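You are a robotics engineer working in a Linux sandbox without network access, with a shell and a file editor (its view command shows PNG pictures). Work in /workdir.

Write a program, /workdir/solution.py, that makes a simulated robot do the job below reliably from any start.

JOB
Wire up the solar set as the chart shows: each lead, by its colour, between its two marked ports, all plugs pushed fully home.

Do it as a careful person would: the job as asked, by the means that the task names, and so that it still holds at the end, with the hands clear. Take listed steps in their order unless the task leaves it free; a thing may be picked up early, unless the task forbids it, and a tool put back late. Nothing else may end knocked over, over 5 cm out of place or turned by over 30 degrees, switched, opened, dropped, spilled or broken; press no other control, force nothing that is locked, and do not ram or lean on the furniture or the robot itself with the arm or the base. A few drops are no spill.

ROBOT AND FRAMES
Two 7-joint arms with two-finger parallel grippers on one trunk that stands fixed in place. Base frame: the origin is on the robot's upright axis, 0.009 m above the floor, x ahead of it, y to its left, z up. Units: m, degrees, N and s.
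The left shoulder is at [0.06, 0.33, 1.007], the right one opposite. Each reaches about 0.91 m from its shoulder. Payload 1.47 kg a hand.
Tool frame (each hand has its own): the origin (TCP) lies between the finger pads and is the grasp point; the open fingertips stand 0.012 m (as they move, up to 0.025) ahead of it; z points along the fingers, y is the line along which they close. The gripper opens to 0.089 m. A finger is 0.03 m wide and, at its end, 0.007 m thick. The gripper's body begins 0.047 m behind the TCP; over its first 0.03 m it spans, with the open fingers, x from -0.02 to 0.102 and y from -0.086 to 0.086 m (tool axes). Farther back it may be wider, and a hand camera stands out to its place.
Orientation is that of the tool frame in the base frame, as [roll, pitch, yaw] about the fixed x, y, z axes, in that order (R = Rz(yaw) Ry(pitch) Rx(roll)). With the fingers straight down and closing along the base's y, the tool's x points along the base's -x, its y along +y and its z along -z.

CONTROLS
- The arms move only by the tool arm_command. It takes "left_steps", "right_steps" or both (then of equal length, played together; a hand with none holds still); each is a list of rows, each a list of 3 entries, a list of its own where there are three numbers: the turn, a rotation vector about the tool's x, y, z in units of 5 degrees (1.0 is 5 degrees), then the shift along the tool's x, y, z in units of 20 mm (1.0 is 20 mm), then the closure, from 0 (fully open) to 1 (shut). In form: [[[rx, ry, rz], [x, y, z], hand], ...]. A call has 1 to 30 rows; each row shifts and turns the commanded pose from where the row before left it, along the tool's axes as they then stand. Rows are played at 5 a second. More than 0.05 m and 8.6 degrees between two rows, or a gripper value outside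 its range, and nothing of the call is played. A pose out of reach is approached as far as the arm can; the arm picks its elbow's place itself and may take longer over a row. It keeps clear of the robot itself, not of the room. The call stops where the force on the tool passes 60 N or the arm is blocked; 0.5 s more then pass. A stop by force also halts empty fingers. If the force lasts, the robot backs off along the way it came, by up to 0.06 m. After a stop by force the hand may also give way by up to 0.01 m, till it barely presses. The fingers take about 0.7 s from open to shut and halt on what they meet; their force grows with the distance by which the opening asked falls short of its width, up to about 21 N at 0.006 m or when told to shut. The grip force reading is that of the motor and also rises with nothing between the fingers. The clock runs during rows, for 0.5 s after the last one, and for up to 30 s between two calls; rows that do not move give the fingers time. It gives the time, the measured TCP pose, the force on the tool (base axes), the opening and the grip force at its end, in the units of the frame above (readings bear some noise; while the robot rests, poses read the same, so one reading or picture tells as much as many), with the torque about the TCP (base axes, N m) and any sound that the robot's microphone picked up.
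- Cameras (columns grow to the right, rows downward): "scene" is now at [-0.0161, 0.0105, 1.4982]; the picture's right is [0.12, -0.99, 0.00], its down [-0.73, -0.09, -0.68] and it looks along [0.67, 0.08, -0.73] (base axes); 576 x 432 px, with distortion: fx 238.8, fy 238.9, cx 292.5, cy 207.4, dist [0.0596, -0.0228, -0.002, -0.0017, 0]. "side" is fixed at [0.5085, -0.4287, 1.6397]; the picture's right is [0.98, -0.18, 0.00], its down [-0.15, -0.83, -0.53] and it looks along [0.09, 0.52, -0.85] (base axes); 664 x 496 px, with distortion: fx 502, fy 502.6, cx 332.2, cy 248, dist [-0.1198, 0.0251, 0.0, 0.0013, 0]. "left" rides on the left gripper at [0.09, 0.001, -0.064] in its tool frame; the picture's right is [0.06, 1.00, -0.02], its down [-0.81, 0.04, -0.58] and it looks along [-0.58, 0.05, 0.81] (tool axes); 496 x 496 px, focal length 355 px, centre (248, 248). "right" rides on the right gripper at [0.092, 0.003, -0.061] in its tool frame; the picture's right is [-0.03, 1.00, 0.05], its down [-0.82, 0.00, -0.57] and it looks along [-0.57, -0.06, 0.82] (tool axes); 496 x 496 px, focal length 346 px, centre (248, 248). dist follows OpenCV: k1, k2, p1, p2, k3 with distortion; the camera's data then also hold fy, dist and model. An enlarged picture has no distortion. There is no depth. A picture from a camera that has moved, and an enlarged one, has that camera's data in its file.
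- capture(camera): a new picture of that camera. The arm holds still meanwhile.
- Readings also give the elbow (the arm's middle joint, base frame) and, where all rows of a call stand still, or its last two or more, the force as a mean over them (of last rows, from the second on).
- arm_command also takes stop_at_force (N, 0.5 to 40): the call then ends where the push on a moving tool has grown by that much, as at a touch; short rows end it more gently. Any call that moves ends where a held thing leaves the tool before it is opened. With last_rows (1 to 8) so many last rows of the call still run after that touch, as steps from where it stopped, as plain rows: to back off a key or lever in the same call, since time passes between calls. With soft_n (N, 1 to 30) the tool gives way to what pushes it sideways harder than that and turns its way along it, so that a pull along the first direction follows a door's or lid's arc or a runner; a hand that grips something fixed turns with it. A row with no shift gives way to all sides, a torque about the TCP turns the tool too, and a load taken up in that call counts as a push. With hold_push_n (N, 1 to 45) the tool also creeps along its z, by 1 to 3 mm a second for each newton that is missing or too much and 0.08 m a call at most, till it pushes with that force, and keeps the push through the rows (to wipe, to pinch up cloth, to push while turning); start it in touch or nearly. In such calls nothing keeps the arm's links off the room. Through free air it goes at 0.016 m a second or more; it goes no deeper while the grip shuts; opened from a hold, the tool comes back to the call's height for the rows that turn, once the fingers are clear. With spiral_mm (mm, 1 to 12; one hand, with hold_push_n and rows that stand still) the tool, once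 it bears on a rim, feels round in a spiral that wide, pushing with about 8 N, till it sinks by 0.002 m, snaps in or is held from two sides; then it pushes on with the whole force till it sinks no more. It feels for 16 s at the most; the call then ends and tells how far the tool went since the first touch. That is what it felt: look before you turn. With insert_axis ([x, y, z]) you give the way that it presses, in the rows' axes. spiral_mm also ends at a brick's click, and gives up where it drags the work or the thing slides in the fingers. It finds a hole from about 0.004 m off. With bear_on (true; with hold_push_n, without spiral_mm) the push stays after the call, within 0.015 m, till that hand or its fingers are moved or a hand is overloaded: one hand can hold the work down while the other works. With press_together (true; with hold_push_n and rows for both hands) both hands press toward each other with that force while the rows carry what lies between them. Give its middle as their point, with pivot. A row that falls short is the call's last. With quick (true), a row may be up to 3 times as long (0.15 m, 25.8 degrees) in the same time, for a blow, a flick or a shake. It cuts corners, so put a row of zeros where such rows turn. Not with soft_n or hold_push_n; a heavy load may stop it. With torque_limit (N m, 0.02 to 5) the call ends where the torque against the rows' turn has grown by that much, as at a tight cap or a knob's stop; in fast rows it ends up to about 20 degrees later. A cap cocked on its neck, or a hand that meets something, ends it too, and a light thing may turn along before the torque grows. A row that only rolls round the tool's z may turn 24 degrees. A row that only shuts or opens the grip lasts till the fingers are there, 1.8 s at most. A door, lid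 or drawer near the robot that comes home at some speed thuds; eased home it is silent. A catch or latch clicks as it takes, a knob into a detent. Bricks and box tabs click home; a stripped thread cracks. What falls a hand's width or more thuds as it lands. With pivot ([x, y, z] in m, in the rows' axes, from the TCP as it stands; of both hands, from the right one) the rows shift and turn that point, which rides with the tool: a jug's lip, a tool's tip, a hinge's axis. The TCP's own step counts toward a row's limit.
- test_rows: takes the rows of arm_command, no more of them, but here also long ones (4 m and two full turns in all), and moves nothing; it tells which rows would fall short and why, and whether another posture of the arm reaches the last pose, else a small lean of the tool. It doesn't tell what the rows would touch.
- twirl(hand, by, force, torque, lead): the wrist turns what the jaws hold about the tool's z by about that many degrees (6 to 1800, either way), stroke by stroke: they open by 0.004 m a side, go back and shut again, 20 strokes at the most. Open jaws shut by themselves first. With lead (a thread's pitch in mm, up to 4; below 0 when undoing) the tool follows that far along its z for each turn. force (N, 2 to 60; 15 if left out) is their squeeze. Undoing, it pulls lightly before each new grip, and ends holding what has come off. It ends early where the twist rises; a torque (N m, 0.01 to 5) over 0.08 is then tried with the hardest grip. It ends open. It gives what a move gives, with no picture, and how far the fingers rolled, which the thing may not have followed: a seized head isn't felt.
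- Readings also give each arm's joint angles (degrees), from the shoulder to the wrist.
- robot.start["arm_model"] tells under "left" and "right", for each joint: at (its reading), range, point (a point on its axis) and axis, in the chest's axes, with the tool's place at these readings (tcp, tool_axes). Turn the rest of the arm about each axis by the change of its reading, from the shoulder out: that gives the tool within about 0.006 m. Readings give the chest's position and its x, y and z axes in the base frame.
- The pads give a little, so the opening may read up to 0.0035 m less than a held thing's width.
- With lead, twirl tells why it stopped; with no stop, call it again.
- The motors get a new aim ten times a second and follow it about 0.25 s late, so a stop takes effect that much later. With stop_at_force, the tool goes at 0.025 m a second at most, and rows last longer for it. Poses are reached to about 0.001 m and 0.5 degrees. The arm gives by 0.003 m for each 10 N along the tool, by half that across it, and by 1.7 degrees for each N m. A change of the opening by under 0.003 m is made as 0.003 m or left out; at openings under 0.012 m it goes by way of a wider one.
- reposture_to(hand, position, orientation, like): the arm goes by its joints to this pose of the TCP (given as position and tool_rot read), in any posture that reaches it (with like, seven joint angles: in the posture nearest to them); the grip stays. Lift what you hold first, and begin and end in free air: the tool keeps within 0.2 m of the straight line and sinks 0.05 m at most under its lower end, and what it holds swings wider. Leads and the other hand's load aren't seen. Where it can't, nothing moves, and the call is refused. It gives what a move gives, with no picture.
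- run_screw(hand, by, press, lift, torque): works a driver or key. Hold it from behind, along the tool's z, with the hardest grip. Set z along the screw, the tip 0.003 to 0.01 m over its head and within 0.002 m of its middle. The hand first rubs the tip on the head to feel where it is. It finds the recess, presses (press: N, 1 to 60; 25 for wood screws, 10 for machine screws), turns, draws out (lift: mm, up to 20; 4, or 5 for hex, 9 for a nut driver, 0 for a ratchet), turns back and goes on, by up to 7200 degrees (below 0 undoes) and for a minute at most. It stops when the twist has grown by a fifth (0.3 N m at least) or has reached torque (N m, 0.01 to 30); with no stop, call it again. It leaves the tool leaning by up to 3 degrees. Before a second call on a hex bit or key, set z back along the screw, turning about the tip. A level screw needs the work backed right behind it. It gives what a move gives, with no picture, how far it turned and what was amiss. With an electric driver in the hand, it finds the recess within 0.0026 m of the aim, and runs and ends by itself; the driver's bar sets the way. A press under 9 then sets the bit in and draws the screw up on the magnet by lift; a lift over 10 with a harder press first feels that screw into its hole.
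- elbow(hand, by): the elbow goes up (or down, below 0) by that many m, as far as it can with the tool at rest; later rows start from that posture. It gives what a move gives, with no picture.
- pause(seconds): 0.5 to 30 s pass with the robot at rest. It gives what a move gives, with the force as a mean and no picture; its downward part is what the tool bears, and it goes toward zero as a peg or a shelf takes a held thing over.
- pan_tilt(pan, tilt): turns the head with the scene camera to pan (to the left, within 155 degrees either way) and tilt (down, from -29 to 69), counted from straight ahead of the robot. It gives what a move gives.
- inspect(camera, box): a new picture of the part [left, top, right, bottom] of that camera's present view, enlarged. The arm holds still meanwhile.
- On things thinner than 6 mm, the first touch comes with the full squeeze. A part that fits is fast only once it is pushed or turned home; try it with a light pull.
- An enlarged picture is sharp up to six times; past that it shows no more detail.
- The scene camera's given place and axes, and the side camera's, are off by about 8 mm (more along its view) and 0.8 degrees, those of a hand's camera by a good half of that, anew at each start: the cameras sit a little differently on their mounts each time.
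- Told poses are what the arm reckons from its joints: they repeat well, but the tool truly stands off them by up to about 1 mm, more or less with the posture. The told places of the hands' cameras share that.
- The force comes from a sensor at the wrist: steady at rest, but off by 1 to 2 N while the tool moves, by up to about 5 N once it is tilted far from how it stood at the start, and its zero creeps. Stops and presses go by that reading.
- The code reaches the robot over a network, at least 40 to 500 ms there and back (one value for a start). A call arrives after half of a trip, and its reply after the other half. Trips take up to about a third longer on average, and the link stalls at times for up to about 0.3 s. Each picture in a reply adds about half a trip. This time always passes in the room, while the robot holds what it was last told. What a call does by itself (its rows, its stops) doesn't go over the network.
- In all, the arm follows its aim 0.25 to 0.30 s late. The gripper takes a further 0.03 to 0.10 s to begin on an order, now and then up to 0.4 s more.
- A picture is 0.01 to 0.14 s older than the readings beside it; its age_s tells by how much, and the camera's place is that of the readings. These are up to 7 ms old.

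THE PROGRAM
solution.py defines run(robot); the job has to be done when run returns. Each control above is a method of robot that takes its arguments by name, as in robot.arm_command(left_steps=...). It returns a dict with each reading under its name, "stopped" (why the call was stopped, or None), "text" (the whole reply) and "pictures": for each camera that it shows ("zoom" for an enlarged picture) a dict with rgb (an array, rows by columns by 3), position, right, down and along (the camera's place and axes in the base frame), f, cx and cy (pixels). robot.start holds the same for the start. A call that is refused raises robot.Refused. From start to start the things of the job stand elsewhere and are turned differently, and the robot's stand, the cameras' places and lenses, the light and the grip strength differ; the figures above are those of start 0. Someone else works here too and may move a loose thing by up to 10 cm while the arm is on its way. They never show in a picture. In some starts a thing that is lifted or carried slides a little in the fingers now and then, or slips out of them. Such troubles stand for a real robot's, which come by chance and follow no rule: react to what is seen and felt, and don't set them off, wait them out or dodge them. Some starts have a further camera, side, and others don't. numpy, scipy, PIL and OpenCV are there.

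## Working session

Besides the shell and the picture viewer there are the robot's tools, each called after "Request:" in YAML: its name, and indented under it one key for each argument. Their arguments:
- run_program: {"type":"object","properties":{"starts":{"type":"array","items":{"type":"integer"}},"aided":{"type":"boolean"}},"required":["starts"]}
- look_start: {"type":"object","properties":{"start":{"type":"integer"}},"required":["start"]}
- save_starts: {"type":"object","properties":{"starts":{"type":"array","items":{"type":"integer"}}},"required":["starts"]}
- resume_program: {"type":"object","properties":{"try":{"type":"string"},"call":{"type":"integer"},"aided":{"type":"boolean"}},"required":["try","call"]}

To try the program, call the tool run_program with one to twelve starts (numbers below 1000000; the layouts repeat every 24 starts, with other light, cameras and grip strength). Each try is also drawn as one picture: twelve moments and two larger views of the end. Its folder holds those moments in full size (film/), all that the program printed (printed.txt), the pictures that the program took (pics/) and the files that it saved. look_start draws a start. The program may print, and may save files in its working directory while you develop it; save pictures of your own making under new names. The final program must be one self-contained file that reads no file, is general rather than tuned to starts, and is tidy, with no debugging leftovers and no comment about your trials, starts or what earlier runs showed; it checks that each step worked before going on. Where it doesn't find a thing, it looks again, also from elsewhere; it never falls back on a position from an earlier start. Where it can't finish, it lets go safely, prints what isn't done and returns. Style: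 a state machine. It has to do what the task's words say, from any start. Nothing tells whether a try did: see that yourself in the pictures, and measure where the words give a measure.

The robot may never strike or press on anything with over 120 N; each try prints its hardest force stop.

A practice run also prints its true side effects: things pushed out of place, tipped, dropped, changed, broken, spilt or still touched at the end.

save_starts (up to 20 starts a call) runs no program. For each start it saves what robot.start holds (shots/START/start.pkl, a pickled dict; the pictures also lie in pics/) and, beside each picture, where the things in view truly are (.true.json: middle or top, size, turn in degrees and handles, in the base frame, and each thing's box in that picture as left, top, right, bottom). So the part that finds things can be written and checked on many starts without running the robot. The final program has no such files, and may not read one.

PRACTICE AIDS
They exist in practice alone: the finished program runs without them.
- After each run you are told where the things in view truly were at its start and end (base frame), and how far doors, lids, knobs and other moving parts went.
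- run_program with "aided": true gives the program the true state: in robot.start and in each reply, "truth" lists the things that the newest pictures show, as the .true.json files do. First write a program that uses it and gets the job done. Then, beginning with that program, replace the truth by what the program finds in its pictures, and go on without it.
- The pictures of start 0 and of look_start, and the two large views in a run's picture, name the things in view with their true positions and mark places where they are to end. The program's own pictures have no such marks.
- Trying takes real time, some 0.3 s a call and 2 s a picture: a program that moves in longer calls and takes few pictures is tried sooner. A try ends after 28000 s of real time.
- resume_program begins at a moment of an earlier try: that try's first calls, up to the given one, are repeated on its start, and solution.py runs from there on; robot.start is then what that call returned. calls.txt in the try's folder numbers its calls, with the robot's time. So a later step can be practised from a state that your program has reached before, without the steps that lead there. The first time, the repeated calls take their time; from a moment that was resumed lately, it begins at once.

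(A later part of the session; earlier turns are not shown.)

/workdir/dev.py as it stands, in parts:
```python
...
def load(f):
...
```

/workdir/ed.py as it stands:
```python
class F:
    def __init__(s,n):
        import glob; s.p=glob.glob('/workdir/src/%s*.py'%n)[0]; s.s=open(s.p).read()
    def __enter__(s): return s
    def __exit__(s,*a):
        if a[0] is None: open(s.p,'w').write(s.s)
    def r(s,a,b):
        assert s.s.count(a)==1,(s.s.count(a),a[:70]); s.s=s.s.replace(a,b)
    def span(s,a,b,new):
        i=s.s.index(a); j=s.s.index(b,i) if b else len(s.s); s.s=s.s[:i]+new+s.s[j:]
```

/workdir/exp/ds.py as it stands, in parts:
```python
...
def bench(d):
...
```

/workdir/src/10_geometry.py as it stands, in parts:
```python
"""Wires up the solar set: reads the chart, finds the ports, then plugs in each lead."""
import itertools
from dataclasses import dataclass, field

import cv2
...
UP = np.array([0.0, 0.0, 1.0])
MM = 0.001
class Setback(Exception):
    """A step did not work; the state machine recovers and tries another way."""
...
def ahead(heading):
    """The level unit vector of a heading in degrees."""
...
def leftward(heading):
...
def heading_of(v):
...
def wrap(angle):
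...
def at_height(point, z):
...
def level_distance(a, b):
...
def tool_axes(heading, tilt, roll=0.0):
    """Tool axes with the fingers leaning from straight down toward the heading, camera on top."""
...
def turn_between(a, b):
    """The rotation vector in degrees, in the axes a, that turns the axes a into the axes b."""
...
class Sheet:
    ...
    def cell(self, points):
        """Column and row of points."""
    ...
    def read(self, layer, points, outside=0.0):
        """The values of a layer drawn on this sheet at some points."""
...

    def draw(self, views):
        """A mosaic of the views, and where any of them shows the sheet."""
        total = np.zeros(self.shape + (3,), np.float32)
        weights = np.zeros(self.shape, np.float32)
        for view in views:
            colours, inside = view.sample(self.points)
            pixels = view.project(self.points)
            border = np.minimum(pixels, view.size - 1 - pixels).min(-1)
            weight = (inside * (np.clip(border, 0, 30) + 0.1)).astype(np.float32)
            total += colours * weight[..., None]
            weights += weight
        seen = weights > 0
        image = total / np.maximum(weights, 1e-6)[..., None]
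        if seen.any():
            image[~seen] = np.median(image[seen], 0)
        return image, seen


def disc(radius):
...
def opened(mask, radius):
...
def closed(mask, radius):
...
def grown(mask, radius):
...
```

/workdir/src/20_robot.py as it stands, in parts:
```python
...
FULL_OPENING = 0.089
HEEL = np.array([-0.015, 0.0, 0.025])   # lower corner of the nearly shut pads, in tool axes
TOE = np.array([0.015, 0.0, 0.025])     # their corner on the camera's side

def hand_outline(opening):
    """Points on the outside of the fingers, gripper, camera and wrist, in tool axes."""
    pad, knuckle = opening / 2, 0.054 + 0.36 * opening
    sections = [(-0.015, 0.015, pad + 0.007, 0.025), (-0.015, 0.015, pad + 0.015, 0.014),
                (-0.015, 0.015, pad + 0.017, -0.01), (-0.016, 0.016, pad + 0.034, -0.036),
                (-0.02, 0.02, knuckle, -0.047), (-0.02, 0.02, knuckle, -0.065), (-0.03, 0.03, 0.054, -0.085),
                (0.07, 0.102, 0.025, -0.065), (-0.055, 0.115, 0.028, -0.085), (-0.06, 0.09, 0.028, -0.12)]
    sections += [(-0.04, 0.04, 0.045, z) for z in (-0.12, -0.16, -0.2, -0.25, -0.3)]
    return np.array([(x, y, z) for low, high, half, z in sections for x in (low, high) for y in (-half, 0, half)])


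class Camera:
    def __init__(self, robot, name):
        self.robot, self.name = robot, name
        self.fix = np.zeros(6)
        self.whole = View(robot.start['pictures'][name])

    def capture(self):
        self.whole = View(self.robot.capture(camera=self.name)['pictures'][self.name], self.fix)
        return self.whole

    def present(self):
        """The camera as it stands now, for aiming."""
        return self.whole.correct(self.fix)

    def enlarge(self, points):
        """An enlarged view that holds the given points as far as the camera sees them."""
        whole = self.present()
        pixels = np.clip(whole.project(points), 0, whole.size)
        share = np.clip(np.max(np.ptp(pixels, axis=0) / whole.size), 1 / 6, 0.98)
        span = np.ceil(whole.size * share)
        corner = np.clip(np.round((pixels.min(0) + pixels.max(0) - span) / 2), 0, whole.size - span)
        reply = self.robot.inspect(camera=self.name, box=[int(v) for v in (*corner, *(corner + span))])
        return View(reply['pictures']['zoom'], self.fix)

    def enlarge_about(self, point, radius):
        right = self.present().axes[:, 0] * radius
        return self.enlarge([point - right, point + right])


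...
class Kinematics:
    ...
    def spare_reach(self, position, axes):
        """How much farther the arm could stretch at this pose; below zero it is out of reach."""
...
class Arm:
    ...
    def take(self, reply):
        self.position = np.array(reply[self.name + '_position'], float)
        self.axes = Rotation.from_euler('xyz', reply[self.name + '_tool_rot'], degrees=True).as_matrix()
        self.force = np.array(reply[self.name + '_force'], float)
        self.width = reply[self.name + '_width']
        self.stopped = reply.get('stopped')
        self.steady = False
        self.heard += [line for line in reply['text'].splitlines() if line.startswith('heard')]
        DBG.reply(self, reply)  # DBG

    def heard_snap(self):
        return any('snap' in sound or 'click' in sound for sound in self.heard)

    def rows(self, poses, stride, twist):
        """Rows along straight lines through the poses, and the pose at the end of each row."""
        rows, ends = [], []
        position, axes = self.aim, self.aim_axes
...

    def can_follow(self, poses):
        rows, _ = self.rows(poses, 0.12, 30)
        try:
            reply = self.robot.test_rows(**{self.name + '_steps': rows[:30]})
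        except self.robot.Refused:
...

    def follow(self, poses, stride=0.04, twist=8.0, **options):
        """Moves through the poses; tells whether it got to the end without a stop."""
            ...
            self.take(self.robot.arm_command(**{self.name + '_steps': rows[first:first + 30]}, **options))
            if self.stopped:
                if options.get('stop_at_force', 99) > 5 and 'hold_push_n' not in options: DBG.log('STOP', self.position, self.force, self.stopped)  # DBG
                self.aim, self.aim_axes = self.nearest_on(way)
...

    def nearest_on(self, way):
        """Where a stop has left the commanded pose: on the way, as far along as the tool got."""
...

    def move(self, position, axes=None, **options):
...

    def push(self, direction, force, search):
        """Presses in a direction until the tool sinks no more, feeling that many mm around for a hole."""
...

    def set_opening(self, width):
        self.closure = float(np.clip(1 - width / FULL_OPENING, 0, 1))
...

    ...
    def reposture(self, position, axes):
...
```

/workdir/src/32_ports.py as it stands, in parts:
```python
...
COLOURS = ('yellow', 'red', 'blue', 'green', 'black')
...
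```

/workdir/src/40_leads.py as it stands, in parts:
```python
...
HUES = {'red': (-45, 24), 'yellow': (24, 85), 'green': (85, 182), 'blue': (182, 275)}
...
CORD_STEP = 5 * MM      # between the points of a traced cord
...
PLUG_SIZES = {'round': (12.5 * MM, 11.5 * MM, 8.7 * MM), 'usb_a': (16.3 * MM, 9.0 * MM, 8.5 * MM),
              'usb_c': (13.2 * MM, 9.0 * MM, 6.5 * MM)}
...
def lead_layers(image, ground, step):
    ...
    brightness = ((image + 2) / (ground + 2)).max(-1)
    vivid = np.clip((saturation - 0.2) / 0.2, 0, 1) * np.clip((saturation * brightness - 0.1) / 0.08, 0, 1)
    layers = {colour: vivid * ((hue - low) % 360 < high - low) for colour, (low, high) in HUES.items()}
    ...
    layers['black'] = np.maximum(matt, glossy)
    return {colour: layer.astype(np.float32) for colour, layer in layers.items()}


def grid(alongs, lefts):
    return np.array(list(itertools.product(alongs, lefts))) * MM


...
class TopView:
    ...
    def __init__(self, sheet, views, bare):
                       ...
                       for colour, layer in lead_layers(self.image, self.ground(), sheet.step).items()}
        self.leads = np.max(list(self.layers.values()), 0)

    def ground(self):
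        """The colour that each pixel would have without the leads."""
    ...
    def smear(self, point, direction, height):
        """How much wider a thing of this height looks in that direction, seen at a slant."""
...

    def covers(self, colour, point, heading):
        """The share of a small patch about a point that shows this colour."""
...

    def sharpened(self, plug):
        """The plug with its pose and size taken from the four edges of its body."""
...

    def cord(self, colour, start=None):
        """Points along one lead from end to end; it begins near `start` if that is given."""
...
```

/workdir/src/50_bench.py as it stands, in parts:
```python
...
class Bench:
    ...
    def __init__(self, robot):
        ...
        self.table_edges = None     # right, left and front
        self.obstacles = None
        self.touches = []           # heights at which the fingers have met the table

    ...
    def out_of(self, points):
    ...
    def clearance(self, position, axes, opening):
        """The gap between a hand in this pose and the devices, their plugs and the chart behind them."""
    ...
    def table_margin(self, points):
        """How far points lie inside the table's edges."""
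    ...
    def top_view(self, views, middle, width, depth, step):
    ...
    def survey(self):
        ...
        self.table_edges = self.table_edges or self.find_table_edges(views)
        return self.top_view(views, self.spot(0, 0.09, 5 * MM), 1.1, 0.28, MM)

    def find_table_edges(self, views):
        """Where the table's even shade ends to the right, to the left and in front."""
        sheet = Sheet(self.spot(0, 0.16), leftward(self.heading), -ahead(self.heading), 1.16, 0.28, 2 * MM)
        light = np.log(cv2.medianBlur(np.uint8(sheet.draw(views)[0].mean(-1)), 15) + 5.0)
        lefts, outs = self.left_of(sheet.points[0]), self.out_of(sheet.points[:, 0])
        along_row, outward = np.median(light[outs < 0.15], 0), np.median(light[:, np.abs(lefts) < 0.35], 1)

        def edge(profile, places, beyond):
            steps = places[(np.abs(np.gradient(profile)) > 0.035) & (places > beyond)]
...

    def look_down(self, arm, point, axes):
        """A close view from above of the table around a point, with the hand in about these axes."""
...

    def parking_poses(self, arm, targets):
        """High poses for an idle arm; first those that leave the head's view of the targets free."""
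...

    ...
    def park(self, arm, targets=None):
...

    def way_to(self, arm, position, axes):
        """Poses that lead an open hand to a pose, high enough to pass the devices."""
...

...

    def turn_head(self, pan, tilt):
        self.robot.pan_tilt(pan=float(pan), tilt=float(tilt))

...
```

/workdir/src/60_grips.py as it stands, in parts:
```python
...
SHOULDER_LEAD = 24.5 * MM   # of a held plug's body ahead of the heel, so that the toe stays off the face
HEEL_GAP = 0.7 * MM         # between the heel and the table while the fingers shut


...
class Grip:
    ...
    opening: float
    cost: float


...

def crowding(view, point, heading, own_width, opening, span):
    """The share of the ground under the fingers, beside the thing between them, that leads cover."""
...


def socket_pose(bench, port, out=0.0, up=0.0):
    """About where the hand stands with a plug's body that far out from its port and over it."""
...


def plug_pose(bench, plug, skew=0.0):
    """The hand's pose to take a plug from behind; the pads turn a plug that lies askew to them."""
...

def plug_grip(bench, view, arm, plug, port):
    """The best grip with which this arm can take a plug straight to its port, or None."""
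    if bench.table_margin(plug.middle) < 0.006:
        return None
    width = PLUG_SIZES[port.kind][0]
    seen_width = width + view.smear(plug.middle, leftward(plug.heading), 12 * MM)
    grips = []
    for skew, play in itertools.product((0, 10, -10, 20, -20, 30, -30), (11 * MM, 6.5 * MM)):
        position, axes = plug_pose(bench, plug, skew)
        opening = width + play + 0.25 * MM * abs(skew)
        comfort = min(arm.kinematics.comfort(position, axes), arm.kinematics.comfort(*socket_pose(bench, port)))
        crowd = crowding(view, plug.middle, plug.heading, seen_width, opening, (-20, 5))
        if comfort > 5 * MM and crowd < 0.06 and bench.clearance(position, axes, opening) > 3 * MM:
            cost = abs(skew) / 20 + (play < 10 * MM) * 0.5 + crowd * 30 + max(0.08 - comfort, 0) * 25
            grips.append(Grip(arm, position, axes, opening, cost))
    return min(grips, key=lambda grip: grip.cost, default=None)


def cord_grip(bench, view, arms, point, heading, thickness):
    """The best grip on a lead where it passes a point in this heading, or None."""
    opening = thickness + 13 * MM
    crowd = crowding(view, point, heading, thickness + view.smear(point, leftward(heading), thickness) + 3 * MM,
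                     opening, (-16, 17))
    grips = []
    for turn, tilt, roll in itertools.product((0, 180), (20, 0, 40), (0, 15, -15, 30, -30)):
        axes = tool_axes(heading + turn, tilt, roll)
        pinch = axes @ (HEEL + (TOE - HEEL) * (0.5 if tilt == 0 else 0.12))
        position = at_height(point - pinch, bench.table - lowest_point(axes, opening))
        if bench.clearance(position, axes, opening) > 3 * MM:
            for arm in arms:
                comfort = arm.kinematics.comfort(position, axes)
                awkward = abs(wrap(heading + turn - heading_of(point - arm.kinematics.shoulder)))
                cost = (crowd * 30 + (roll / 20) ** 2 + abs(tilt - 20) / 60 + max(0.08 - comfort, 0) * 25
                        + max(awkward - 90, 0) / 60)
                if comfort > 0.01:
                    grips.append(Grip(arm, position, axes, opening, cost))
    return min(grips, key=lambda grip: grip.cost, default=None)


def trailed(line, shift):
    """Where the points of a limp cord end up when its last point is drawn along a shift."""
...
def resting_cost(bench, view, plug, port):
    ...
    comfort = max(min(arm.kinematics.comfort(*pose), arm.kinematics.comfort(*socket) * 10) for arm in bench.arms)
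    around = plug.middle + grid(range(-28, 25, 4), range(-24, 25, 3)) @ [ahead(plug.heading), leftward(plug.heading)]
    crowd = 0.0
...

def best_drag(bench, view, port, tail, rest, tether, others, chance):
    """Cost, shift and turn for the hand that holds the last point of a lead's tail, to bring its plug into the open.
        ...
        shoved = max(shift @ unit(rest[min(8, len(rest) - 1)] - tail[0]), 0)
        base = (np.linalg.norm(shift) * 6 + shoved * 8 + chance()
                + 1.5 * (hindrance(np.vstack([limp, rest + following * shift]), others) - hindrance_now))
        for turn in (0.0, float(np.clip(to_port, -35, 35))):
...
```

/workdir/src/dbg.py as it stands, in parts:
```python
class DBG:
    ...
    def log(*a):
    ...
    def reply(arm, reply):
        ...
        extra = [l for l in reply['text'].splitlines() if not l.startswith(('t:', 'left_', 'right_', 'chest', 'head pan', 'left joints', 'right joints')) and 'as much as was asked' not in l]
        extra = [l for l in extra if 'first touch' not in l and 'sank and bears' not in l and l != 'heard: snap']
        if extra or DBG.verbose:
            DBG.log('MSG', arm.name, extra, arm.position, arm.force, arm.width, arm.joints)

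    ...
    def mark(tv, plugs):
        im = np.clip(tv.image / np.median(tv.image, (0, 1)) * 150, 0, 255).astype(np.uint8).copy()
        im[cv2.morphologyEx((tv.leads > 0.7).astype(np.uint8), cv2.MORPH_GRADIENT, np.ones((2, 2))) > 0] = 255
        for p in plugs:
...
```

View /tmp/m.png

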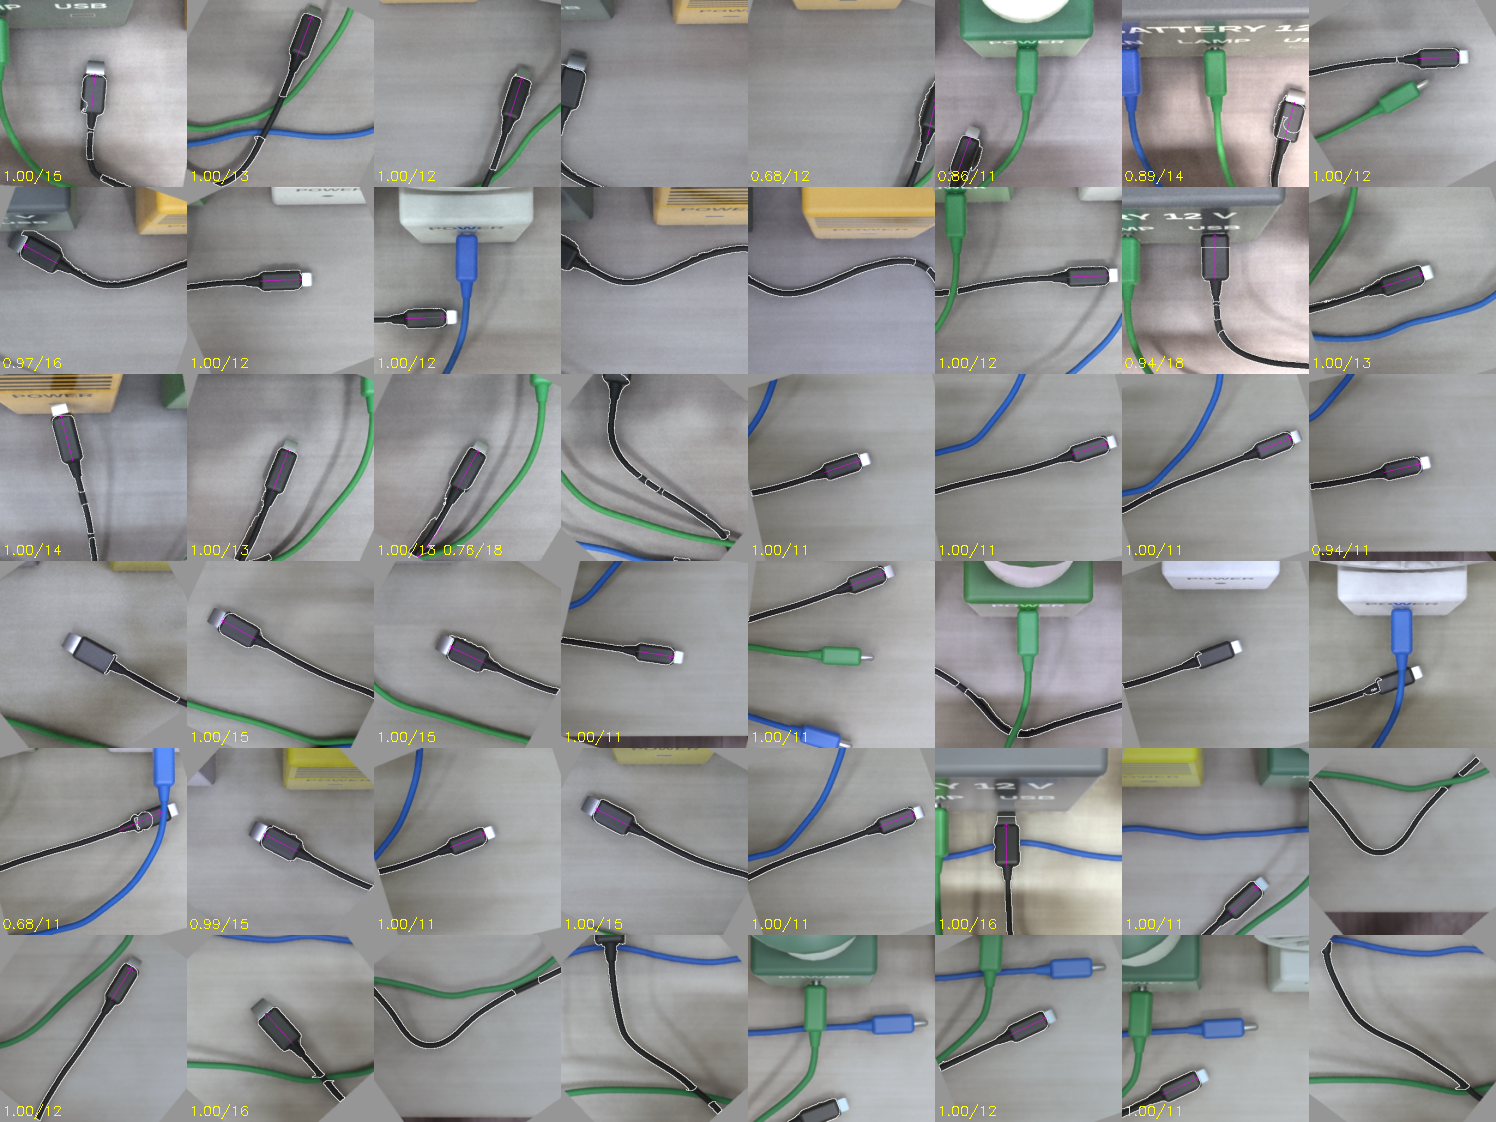

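```bash
cd /workdir; python3 - <<'E'
import re,glob,json,numpy as np
for f in sorted(glob.glob('runs/01[45]*/log.txt')):
    cur=''
    for l in open(f):
        if '>> take_plug' in l: cur=l.split('>> take_plug')[1].strip()
        m=re.search(r'TRUE (shut|carried) \[(.*?)\] yaw (\S+) tilt (\S+)',l)
        if m:
            v=np.array(m[2].split(),float)
            if abs(float(m[3]))>6 or abs(float(m[4])-90)>5 or abs(v[2])>2 or abs(v[0]+13.5)>3: print(f[5:17],cur,l.strip()[:70])
n=0;bad=0
for s in range(28):
    t=json.load(open(glob.glob(f'shots/{s}/pics/*scene.true.json')[0])); t=t if isinstance(t,list) else t['things']
    P=[x for x in t if x['name']=='black plug']
    if len(P)<2: continue
    for a,b in (P,P[::-1]):
        h=np.radians(a['yaw']+90); d=np.array(a['centre'])-b['centre']; n+=1
        if d[0]*np.cos(h)+d[1]*np.sin(h)<0 or abs(a.get('tilt',90)-90)>6: print(s,a['yaw'],a.get('tilt'),a['size'],round(float((d[0]*np.cos(h)+d[1]*np.sin(h))/np.linalg.norm(d)),2))
print(n)
E
grep -e '>> take_plug' -e pushed -e 'TRUE left' runs/015_start18/log.txt | grep -B1 -A1 pushed | grep -v '^--' | cut -c1-75 | tail -22
```

```text
015_start0/l ('HOUSE BATTERY USB', 'right') [1129] TRUE shut [-12.8   1.6  -0. ] yaw 10 tilt 90 [0.016, 0.009, 0.0
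015_start18/ ('HOUSE BATTERY USB', 'right') [1238] TRUE shut [-12.9   0.4   2.7] yaw 0 tilt 78 [0.016, 0.009, 0.04
015_start18/ ('HOUSE BATTERY USB', 'right') [1243] TRUE carried [-13.3  -0.2   3. ] yaw 0 tilt 78
015_start18/ ('HOUSE BATTERY USB', 'right') [1819] TRUE shut [-13.6   0.2   5.7] yaw 4 tilt 74 [0.016, 0.009, 0.04
015_start18/ ('HOUSE BATTERY USB', 'right') [1828] TRUE carried [-14.2   0.3   5.7] yaw 4 tilt 74
015_start18/ ('HOUSE BATTERY USB', 'right') [1859] TRUE shut [-13.3  -0.6   5.6] yaw 3 tilt 73 [0.016, 0.009, 0.04
015_start18/ ('HOUSE BATTERY USB', 'right') [1864] TRUE carried [-13.4  -0.5   5.2] yaw 3 tilt 73
015_start5/l ('HOUSE BATTERY CHARGE', 'right') [253] TRUE shut [-10.1   0.1   0. ] yaw -1 tilt 90 [0.012, 0.011, 0.04
015_start5/l ('CHARGE CONTROLLER SOLAR', 'right') [549] TRUE shut [-9.4 -0.8 -0.1] yaw -3 tilt 90 [0.012, 0.011, 0.043]
56
[931] pushed 2.2712 [ 2.9 -0.8  1.1] []
[935] TRUE left [-16.5   0.3   1.7] yaw -1 tilt 87 
[1102] >> take_plug ('CHARGE CONTROLLER SOLAR', 'right')
[1140] pushed -1.0229 [-2.1 -5.  -1.6] ['heard: snap']
[1143] TRUE left [-13.3  -0.8   0.4] yaw 3 tilt 88 
[1219] >> take_plug ('HOUSE BATTERY USB', 'right')
[1258] pushed 5.585 [-0.9 -9.6  0.5] []
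[1283] pushed 2.5684 [ 2.  -0.7  2.1] []
[1286] TRUE left [-21.1  13.5 -30.3] yaw -2 tilt 78 
[1420] >> take_plug ('HOUSE BATTERY USB', 'right')
[1472] pushed 0.5151 [ 0.9 -3.1  0.4] ['heard: snap']
[1475] TRUE left [-14.4   0.5   1.7] yaw -2 tilt 86 
[1842] >> take_plug ('HOUSE BATTERY USB', 'right')
[1888] pushed 5.1325 [ 0.5 -0.7 -1.3] []
[1913] pushed 2.0421 [-2.  -1.4 -0.2] []
[1916] TRUE left [-21.5   9.5 -28.3] yaw -14 tilt 68 
[1922] >> take_plug ('WEATHER RADIO POWER', 'right')
[1966] pushed -0.0095 [  0.  -10.8  -0.4] ['heard: snap']
[1969] TRUE left [-14.2  -0.3  -0.1] yaw 0 tilt 90 
[2562] >> take_plug ('HOUSE BATTERY LAMP', 'right')
[2603] pushed -2.0956 [ 0.7 -4.1 -0. ] ['heard: snap']
[2606] TRUE left [-13.5   0.4  -0.4] yaw -1 tilt 90 
```

```bash
cd /workdir; python3 - <<'E'
from ed import F
with F('10') as f:
    f.r("import itertools\n","import functools\nimport itertools\n")
    f.r("    def draw(self, views):", '''    def stroke(self, points, width):
        """A layer with a line of that width through the points."""
        return cv2.polylines(np.zeros(self.shape, np.float32), [np.int32(np.round(self.cell(points)))], False, 1.0,
                             int(round(width / self.step)))

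    def draw(self, views):''')
with F('20') as f:
    f.span("def hand_outline","class Camera:",'''@functools.lru_cache(64)
def hand_outline(opening):
    """Points on the outside of the fingers, gripper, camera and wrist, in tool axes."""
    pad, knuckle = opening / 2, 0.054 + 0.36 * opening
    fingers = [(-0.015, 0.015, pad + 0.007, 0.025), (-0.015, 0.015, pad + 0.015, 0.014),
               (-0.015, 0.015, pad + 0.017, -0.01), (-0.016, 0.016, pad + 0.034, -0.036),
               (-0.02, 0.02, knuckle, -0.047), (-0.02, 0.02, knuckle, -0.065), (-0.03, 0.03, 0.054, -0.085)]
    sections = fingers + [np.mean(pair, 0) for pair in zip(fingers, fingers[1:])]
    sections += [(0.07, 0.102, 0.025, -0.065), (-0.055, 0.115, 0.028, -0.085), (-0.06, 0.09, 0.028, -0.12)]
    sections += [(-0.04, 0.04, 0.045, z) for z in (-0.12, -0.16, -0.2, -0.25, -0.3)]
    return np.array([(x, y, z) for low, high, half, z in sections
                     for x in np.linspace(low, high, 4 if z > -0.06 else 2)
                     for y in np.linspace(-half, half, 7 if z > -0.06 else 3)])


''')
    f.r('''        self.steady = False
        self.heard +=''','''        self.fell_short = 'out of reach' in reply['text']
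        self.steady = False
        self.heard +=''')
    f.span("    def heard_snap","    def rows",'''    def heard_snap(self):
        """Whether a plug has snapped home, and none has popped out since."""
        sounds = re.findall('snap|click|pop', ' '.join(self.heard))
        return bool(sounds) and sounds[-1] != 'pop'

''')
    f.span("            if self.stopped:\n","    def nearest_on",'''            if self.stopped and (options.get('stop_at_force', 99) > 3.5 or 'limit' in self.stopped): DBG.log('STOP', options, self.position, self.force, self.stopped[:70])  # DBG
            if 'the measured one' in (self.stopped or '') or (
                    self.fell_short and np.linalg.norm(way[-1][0] - self.position) > 3 * MM):
                self.aim, self.aim_axes = self.position, self.axes
                return False
            if self.stopped:
                self.aim, self.aim_axes = self.nearest_on(way)
                return False
            self.aim, self.aim_axes = way[-1]
        return True

''')
    f.span("    def push(self","    def set_opening",'''    def push(self, direction, too_hard):
        """Presses in a direction, step by step, until something snaps or `too_hard(force)`, and eases off again.

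        Gives the place that the tool got to."""
        unloaded = self.force
        self.heard.clear()
        going = self.move(self.aim + direction * 8 * MM, stride=1.5 * MM)
        for _ in range(12):
            load = self.force - unloaded
            if not going or self.heard_snap() or too_hard(-load @ direction):
                break
            sideways = load - direction * (load @ direction)
            going = self.move(self.aim + direction * 3 * MM + sideways * 0.12 * MM, stride=1.6 * MM)
        if self.heard_snap():
            self.move(self.aim + direction * 2 * MM)
        reached = self.position
        DBG.log('push', self.force - unloaded, self.heard)  # DBG
        self.move(reached + direction * 0.5 * MM, stride=3 * MM)
        return reached

''')
with F('10') as f:
    f.r("import itertools\n","import itertools\nimport re\n")
with F('40') as f:
    f.span("    vivid = np.clip(","    return {colour: layer.astype",'''    within = {colour: (hue - low) % 360 < high - low for colour, (low, high) in HUES.items()}
    chroma = saturation * brightness - np.where(within['blue'], 0.22, 0.1)      # shadows and gloss are bluish
    vivid = np.clip((saturation - 0.2) / 0.2, 0, 1) * np.clip(chroma / 0.08, 0, 1)
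    layers = {colour: vivid * within[colour] for colour in HUES}
    plain = (vivid < 0.5) & ~grown(opened(vivid > 0.8, MM / step), 3.5 * MM / step)     # clear of the other leads
    grey = image.mean(-1) + 2
    sharp = grey < 0.62 * cv2.dilate(np.minimum(grey, ground.mean(-1) * 1.2), disc(MM / step + 2))
    core = opened((brightness < 0.4 + 0.12 * step / MM) & plain, MM / step)
    rim = ndimage.binary_propagation(core, mask=core | sharp & (brightness < 0.62) & plain)
    glossy = opened(closed(rim, 9 * MM / step) & (brightness < 0.75) & (vivid < 0.5), 4.5 * MM / step)
    matt = np.clip((0.68 - brightness) / 0.16, 0, 1) * (1 - vivid) * (grown(core, 4 * MM / step) | rim)
    layers['black'] = np.maximum(matt, glossy)
''')
    f.r('''        self.leads = np.max(list(self.layers.values()), 0)
''','''        self.hanging = np.zeros(sheet.shape, np.float32)     # where a cord is known to be off the table
''')
    f.span("    def covers(","    def sharpened",'''    def area(self, colours, point, heading, alongs, lefts):
        """How many square mm of a patch about a point, given in mm along and left of a heading, show these leads."""
        patch = point + grid(alongs, lefts) @ [ahead(heading), leftward(heading)]
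        shown = np.max([self.sheet.read(self.layers[colour], patch) for colour in colours], 0) > 0.6
        return float(shown.sum() * alongs.step * lefts.step)

''')
    f.s+='''
    def hanging_cord(self, colour, sockets, plugs):
        """Points along a lead from the first of the sockets that it hangs from; redraws it where it truly is."""
        line = self.cord(colour, sockets[0])
        run = np.arange(len(line)) * CORD_STEP
        rise = np.interp(np.minimum(run, run[::-1]) if len(sockets) == 2 else run, (0, 0.05, 0.15), (0.032, 0.025, 0))
        line = line + (self.eye - line) * (rise / (self.eye[2] - line[:, 2]))[:, None]
        self.layers[colour] = np.max([self.sheet.stroke(np.vstack([sockets[0], line, *sockets[1:]]), 3 * MM)] + [
            self.sheet.stroke(plug.point(np.array([-8 * MM, 8 * MM])), plug.width) for plug in plugs], 0)
        for point in line[rise > 5 * MM]:
            self.hanging = np.maximum(self.hanging, self.sheet.stroke([point, point], 0.04))
        return line
'''
    f.r("def grid(alongs, lefts):\n    return np.array(list(itertools.product(alongs, lefts))) * MM\n",
        "def other_colours(colour):\n    return [other for other in COLOURS if other != colour]\n\n\ndef grid(alongs, lefts):\n    return np.stack(np.meshgrid(alongs, lefts), -1).reshape(-1, 2) * MM\n")
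with F('dbg') as f:
    f.r("(tv.leads > 0.7)","(np.max(list(tv.layers.values()), 0) > 0.6)")
    f.r("and l != 'heard: snap']","and l != 'heard: snap' and 'stops so far' not in l]")
    f.r("arm.position, arm.force, arm.width, arm.joints)","arm.position, arm.force, arm.width)")
with F('50') as f:
    f.r('''        return self.top_view(views, self.spot(0, 0.09, 5 * MM), 1.1, 0.28, MM)
''','''        return self.top_view(views, self.spot(0, 0.09, 5 * MM), 1.1, 0.28, MM)

    def survey_by_hand(self, left):
        """One stretch of the table, as a hand's camera sees it from above."""
        middle = self.spot(left, 0.08)
        arm = min(self.arms, key=lambda arm: level_distance(arm.kinematics.shoulder, middle))
        self.hover(arm, middle, tool_axes(self.heading, 15), 0.42)
        views = [arm.camera.enlarge_about(self.spot(left + side, 0.08), 0.14) for side in (0.13, -0.13)]
        return self.top_view(views, self.spot(0, 0.09, 5 * MM), 1.1, 0.28, MM)
''')
    f.span("    def look_down(","    def parking_poses",'''    def hover(self, arm, point, axes, least_height):
        """Brings a hand's camera straight over a point, with the hand as nearly in these axes as it can be."""
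        spot = point + ahead(self.heading) * min(self.out_of(point) - 0.03, 0)
        toward = heading_of(point - arm.kinematics.shoulder)
        others = [tool_axes(toward + turn, tilt) for turn in (0, 45, -45, 90, -90) for tilt in (52, 22)]
        for choice in [axes] + sorted(others, key=lambda other: np.linalg.norm(turn_between(axes, other))):
            for height in least_height + np.arange(4) * 0.04:
                stand = at_height(spot, self.table + height) - choice @ arm.camera.mount_origin
                if self.clearance(stand, choice, FULL_OPENING) > 0.012:
                    break
            if arm.kinematics.comfort(stand, choice) > 0 and self.fly(arm, stand, choice):
                return
        raise Setback(f'the {arm.name} hand cannot get over the lead')

    def look_down(self, arm, point, axes):
        """A close view from above of what lies around a point."""
        self.hover(arm, point, axes, 0.23)
        return self.top_view([arm.camera.enlarge_about(point, 0.07)], point + UP * MM, 0.12, 0.12, 0.35 * MM)

''')
    f.span("    def way_to(","    def turn_head",'''    def way_to(self, arm, position, axes, opening):
        """Poses that lead an empty hand to a pose, high enough to pass the devices."""
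        for lift in (None, 0.12, 0.16, 0.2, 0.26):
            way = [(position, axes)]
            if lift:
                height = max(arm.aim[2], position[2], self.table + lift)
                way = [(at_height(arm.aim, height), arm.aim_axes), (at_height(position, height), axes)] + way
            gaps = [self.clearance(*pose, opening) for pose in arm.rows(way, 0.02, 10)[1]]
            if min(gaps) >= min(0.015, gaps[0], gaps[-1]):
                break
        return way

    def fly(self, arm, position, axes, opening=FULL_OPENING, onward=()):
        """Takes an empty hand to a pose over the table, in a posture that also reaches the onward poses."""
        if arm.kinematics.spare_reach(position, axes) < 3 * MM:
            return False
        for other in self.arms:
            if other is not arm:
                self.park(other)
        if abs(arm.width - opening) > 2 * MM:
            arm.set_opening(opening)
        parked = arm.aim[2] > self.table + 0.4
        for posture_at in ([] if parked else [None]) + [(position, axes), *onward[-1:]]:
            if posture_at:
                self.rise(arm)
                above = posture_at[0] - ahead(self.heading) * max(0.06 - self.out_of(posture_at[0]), 0)
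                arm.reposture(at_height(above, max(above[2], self.table + 0.29)), posture_at[1])
            way = self.way_to(arm, position, axes, opening)
            if arm.can_follow(way + list(onward)) and arm.follow(way):
                return bool(np.linalg.norm(arm.position - position) < 6 * MM)
        return False

''')
    f.r("        self.obstacles = None\n","        self.obstacles = None       # boxes that the hands keep clear of\n")
with F('20') as f:
    f.r('''        rows, _ = self.rows(poses, 0.12, 30)
        try:
            reply = self.robot.test_rows(**{self.name + '_steps': rows[:30]})''','''        rows = next(rows for scale in itertools.count(1)
                    for rows in self.rows(poses, 0.04 * scale, 8 * scale)[:1] if len(rows) <= 30)
        try:
            reply = self.robot.test_rows(**{self.name + '_steps': rows})''')
with F('60') as f:
    f.r("HEEL_GAP = 0.7 * MM         # between the heel and the table while the fingers shut\n",
        "HEEL_GAP = 0.5 * MM         # between the heel and the table while the fingers shut\nDRAW_BACK = 0.035           # by which a plug is drawn out from under, or off, another lead\nCROWDED = 25                # square mm of other leads under the fingers that rule out a grip\n")
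    f.r("    cost: float\n","    cost: float = 0.0\n    crowd: float = 0.0      # square mm of other leads under the fingers\n    crossed: bool = False   # another lead passes over or under the plug's front\n")
    f.span("def crowding(","def socket_pose","")
    f.span("def plug_grip(","def trailed(",'''def plug_grip(bench, view, arm, plug, port):
    """The best grip with which this arm can take a plug straight to its port, or None."""
    others, width = other_colours(plug.colour), PLUG_SIZES[port.kind][0]
    area = functools.partial(view.area, point=plug.middle, heading=plug.heading, alongs=range(-20, -3))
    crossed = area(others, alongs=range(-3, 30), lefts=range(-11, 12)) > 8
    draws = [np.zeros(3), -ahead(plug.heading) * DRAW_BACK][:1 + crossed]
    if min(bench.table_margin(plug.point(-0.01) + draw) for draw in draws) < 2 * MM:
        return None
    beside = int((width + view.smear(plug.middle, leftward(plug.heading), 12 * MM)) / 2 / MM) + 3
    grips = []
    for skew, play in itertools.product((0, 10, -10, 20, -20), (11 * MM, 6.5 * MM)):
        position, axes = plug_pose(bench, plug, skew)
        opening = width + play + 0.25 * MM * abs(skew)
        poses = [(position + draw, axes) for draw in draws]
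        comfort = min(arm.kinematics.comfort(*pose) for pose in poses + [socket_pose(bench, port, -0.015)])
        if comfort > 0 and min(bench.clearance(*pose, opening) for pose in poses) > 3 * MM:
            half = int(opening / 2 / MM) + 8
            crowd = area(others, lefts=range(-half, half + 1)) + sum(
                area([plug.colour], lefts=side) for side in (range(beside, half), range(1 - half, 1 - beside)))
            cost = abs(skew) / 20 + (play < 10 * MM) * 0.5 + min(crowd / 20, 3) + crossed + max(0.08 - comfort, 0) * 25
            grips.append(Grip(arm, position, axes, opening, cost, crowd, crossed))
    return min(grips, key=lambda grip: grip.cost, default=None)


def drag_grip(bench, view, arms, colour, point, heading, thickness):
    """The best grip on a lead where it passes a point in this heading, or None.

    Close to the devices the hand only fits in askew; the heels then turn the lead as they shut."""
    leans = [(20, 0), (0, 0), (40, 0), (40, 20), (55, 20)]
    if thickness < 8 * MM:
        leans += [(45, 35), (45, 45), (55, 45), (55, 55)]
    grips = []
    for turn, side, (tilt, skew) in itertools.product((0, 180), (1, -1), leans):
        way, opening = heading + turn + side * skew, thickness + (13 + skew / 8) * MM
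        axes = tool_axes(way, tilt)
        position = at_height(point - axes @ (HEEL if tilt else (HEEL + TOE) / 2), bench.table - (axes @ HEEL)[2])
        if (side < 0 and skew == 0) or bench.clearance(position, axes, opening) < 3 * MM:
            continue
        half = int(opening / 2 / MM) + 9
        under = range(-17, 18, 2) if tilt == 0 else range(-6, 24, 2) if tilt == 20 else range(-10, 14, 2)
        crowd = view.area(other_colours(colour), point, way, under, range(-half, half + 1))
        for arm in arms:
            comfort = arm.kinematics.comfort(position, axes)
            awkward = abs(wrap(way - heading_of(point - arm.kinematics.shoulder)))
            cost = (min(crowd / 20, 4) + (skew / 45) ** 2 + abs(tilt - 20) / 60 + max(0.08 - comfort, 0) * 25
                    + max(awkward - 90, 0) / 60)
            if comfort > 0.01:
                grips.append(Grip(arm, position, axes, opening, cost, crowd))
    return min(grips, key=lambda grip: grip.cost, default=None)


''')
    f.span("    around = plug.middle + grid","def best_drag",'''    crowd = view.area(other_colours(plug.colour), plug.middle, plug.heading, range(-28, 33, 3), range(-24, 25, 3))
    return (max(0.018 - bench.clearance(*pose, 0.025), 0) * 150 + max(0.04 - comfort, 0) * 100
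            + max(0.045 - bench.table_margin(plug.middle), 0) * 150 + crowd / 70)


''')
    f.r("        base = (np.linalg.norm(shift) * 6 + shoved * 8 + chance()\n",
        "        brushed = view.sheet.read(view.hanging, np.linspace(hold, goal, 12)).mean()\n        base = (np.linalg.norm(shift) * (6 + 50 * brushed) + shoved * 8 + chance()\n")
E
grep -n -A22 '^class Port' src/32_ports.py
```

```text
15:class Port:
16-    device: str
17-    label: str
18-    kind: str
19-    point: np.ndarray
20-    colour: str = ''
21-    filled: bool = False                         # a plug is in it
22-    home: bool = False                           # and has been seen to be fully in
23-    attempts: int = 0
24-    plug_length: float = 0.0                     # of the body of the plug that is in it
25-    sighting: tuple = ()                         # view and pixel in which the head saw it
26-    as_seen_by: dict = field(default_factory=dict)  # its place as each arm has measured it
27-
28-    def __str__(self):
29-        return f'{self.device} {self.label}'
30-
31-
32-def word_pattern(ink):
33-    """A word's ink, cropped to its bounds and brought to one size, as a unit vector."""
34-    rows, cols = np.nonzero(ink > 0.45 * ink.max())
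35-    if len(rows) < 12:
36-        return np.zeros(96 * 16)
37-    crop = ink[rows.min():rows.max() + 1, cols.min():cols.max() + 1].astype(np.float32)
```

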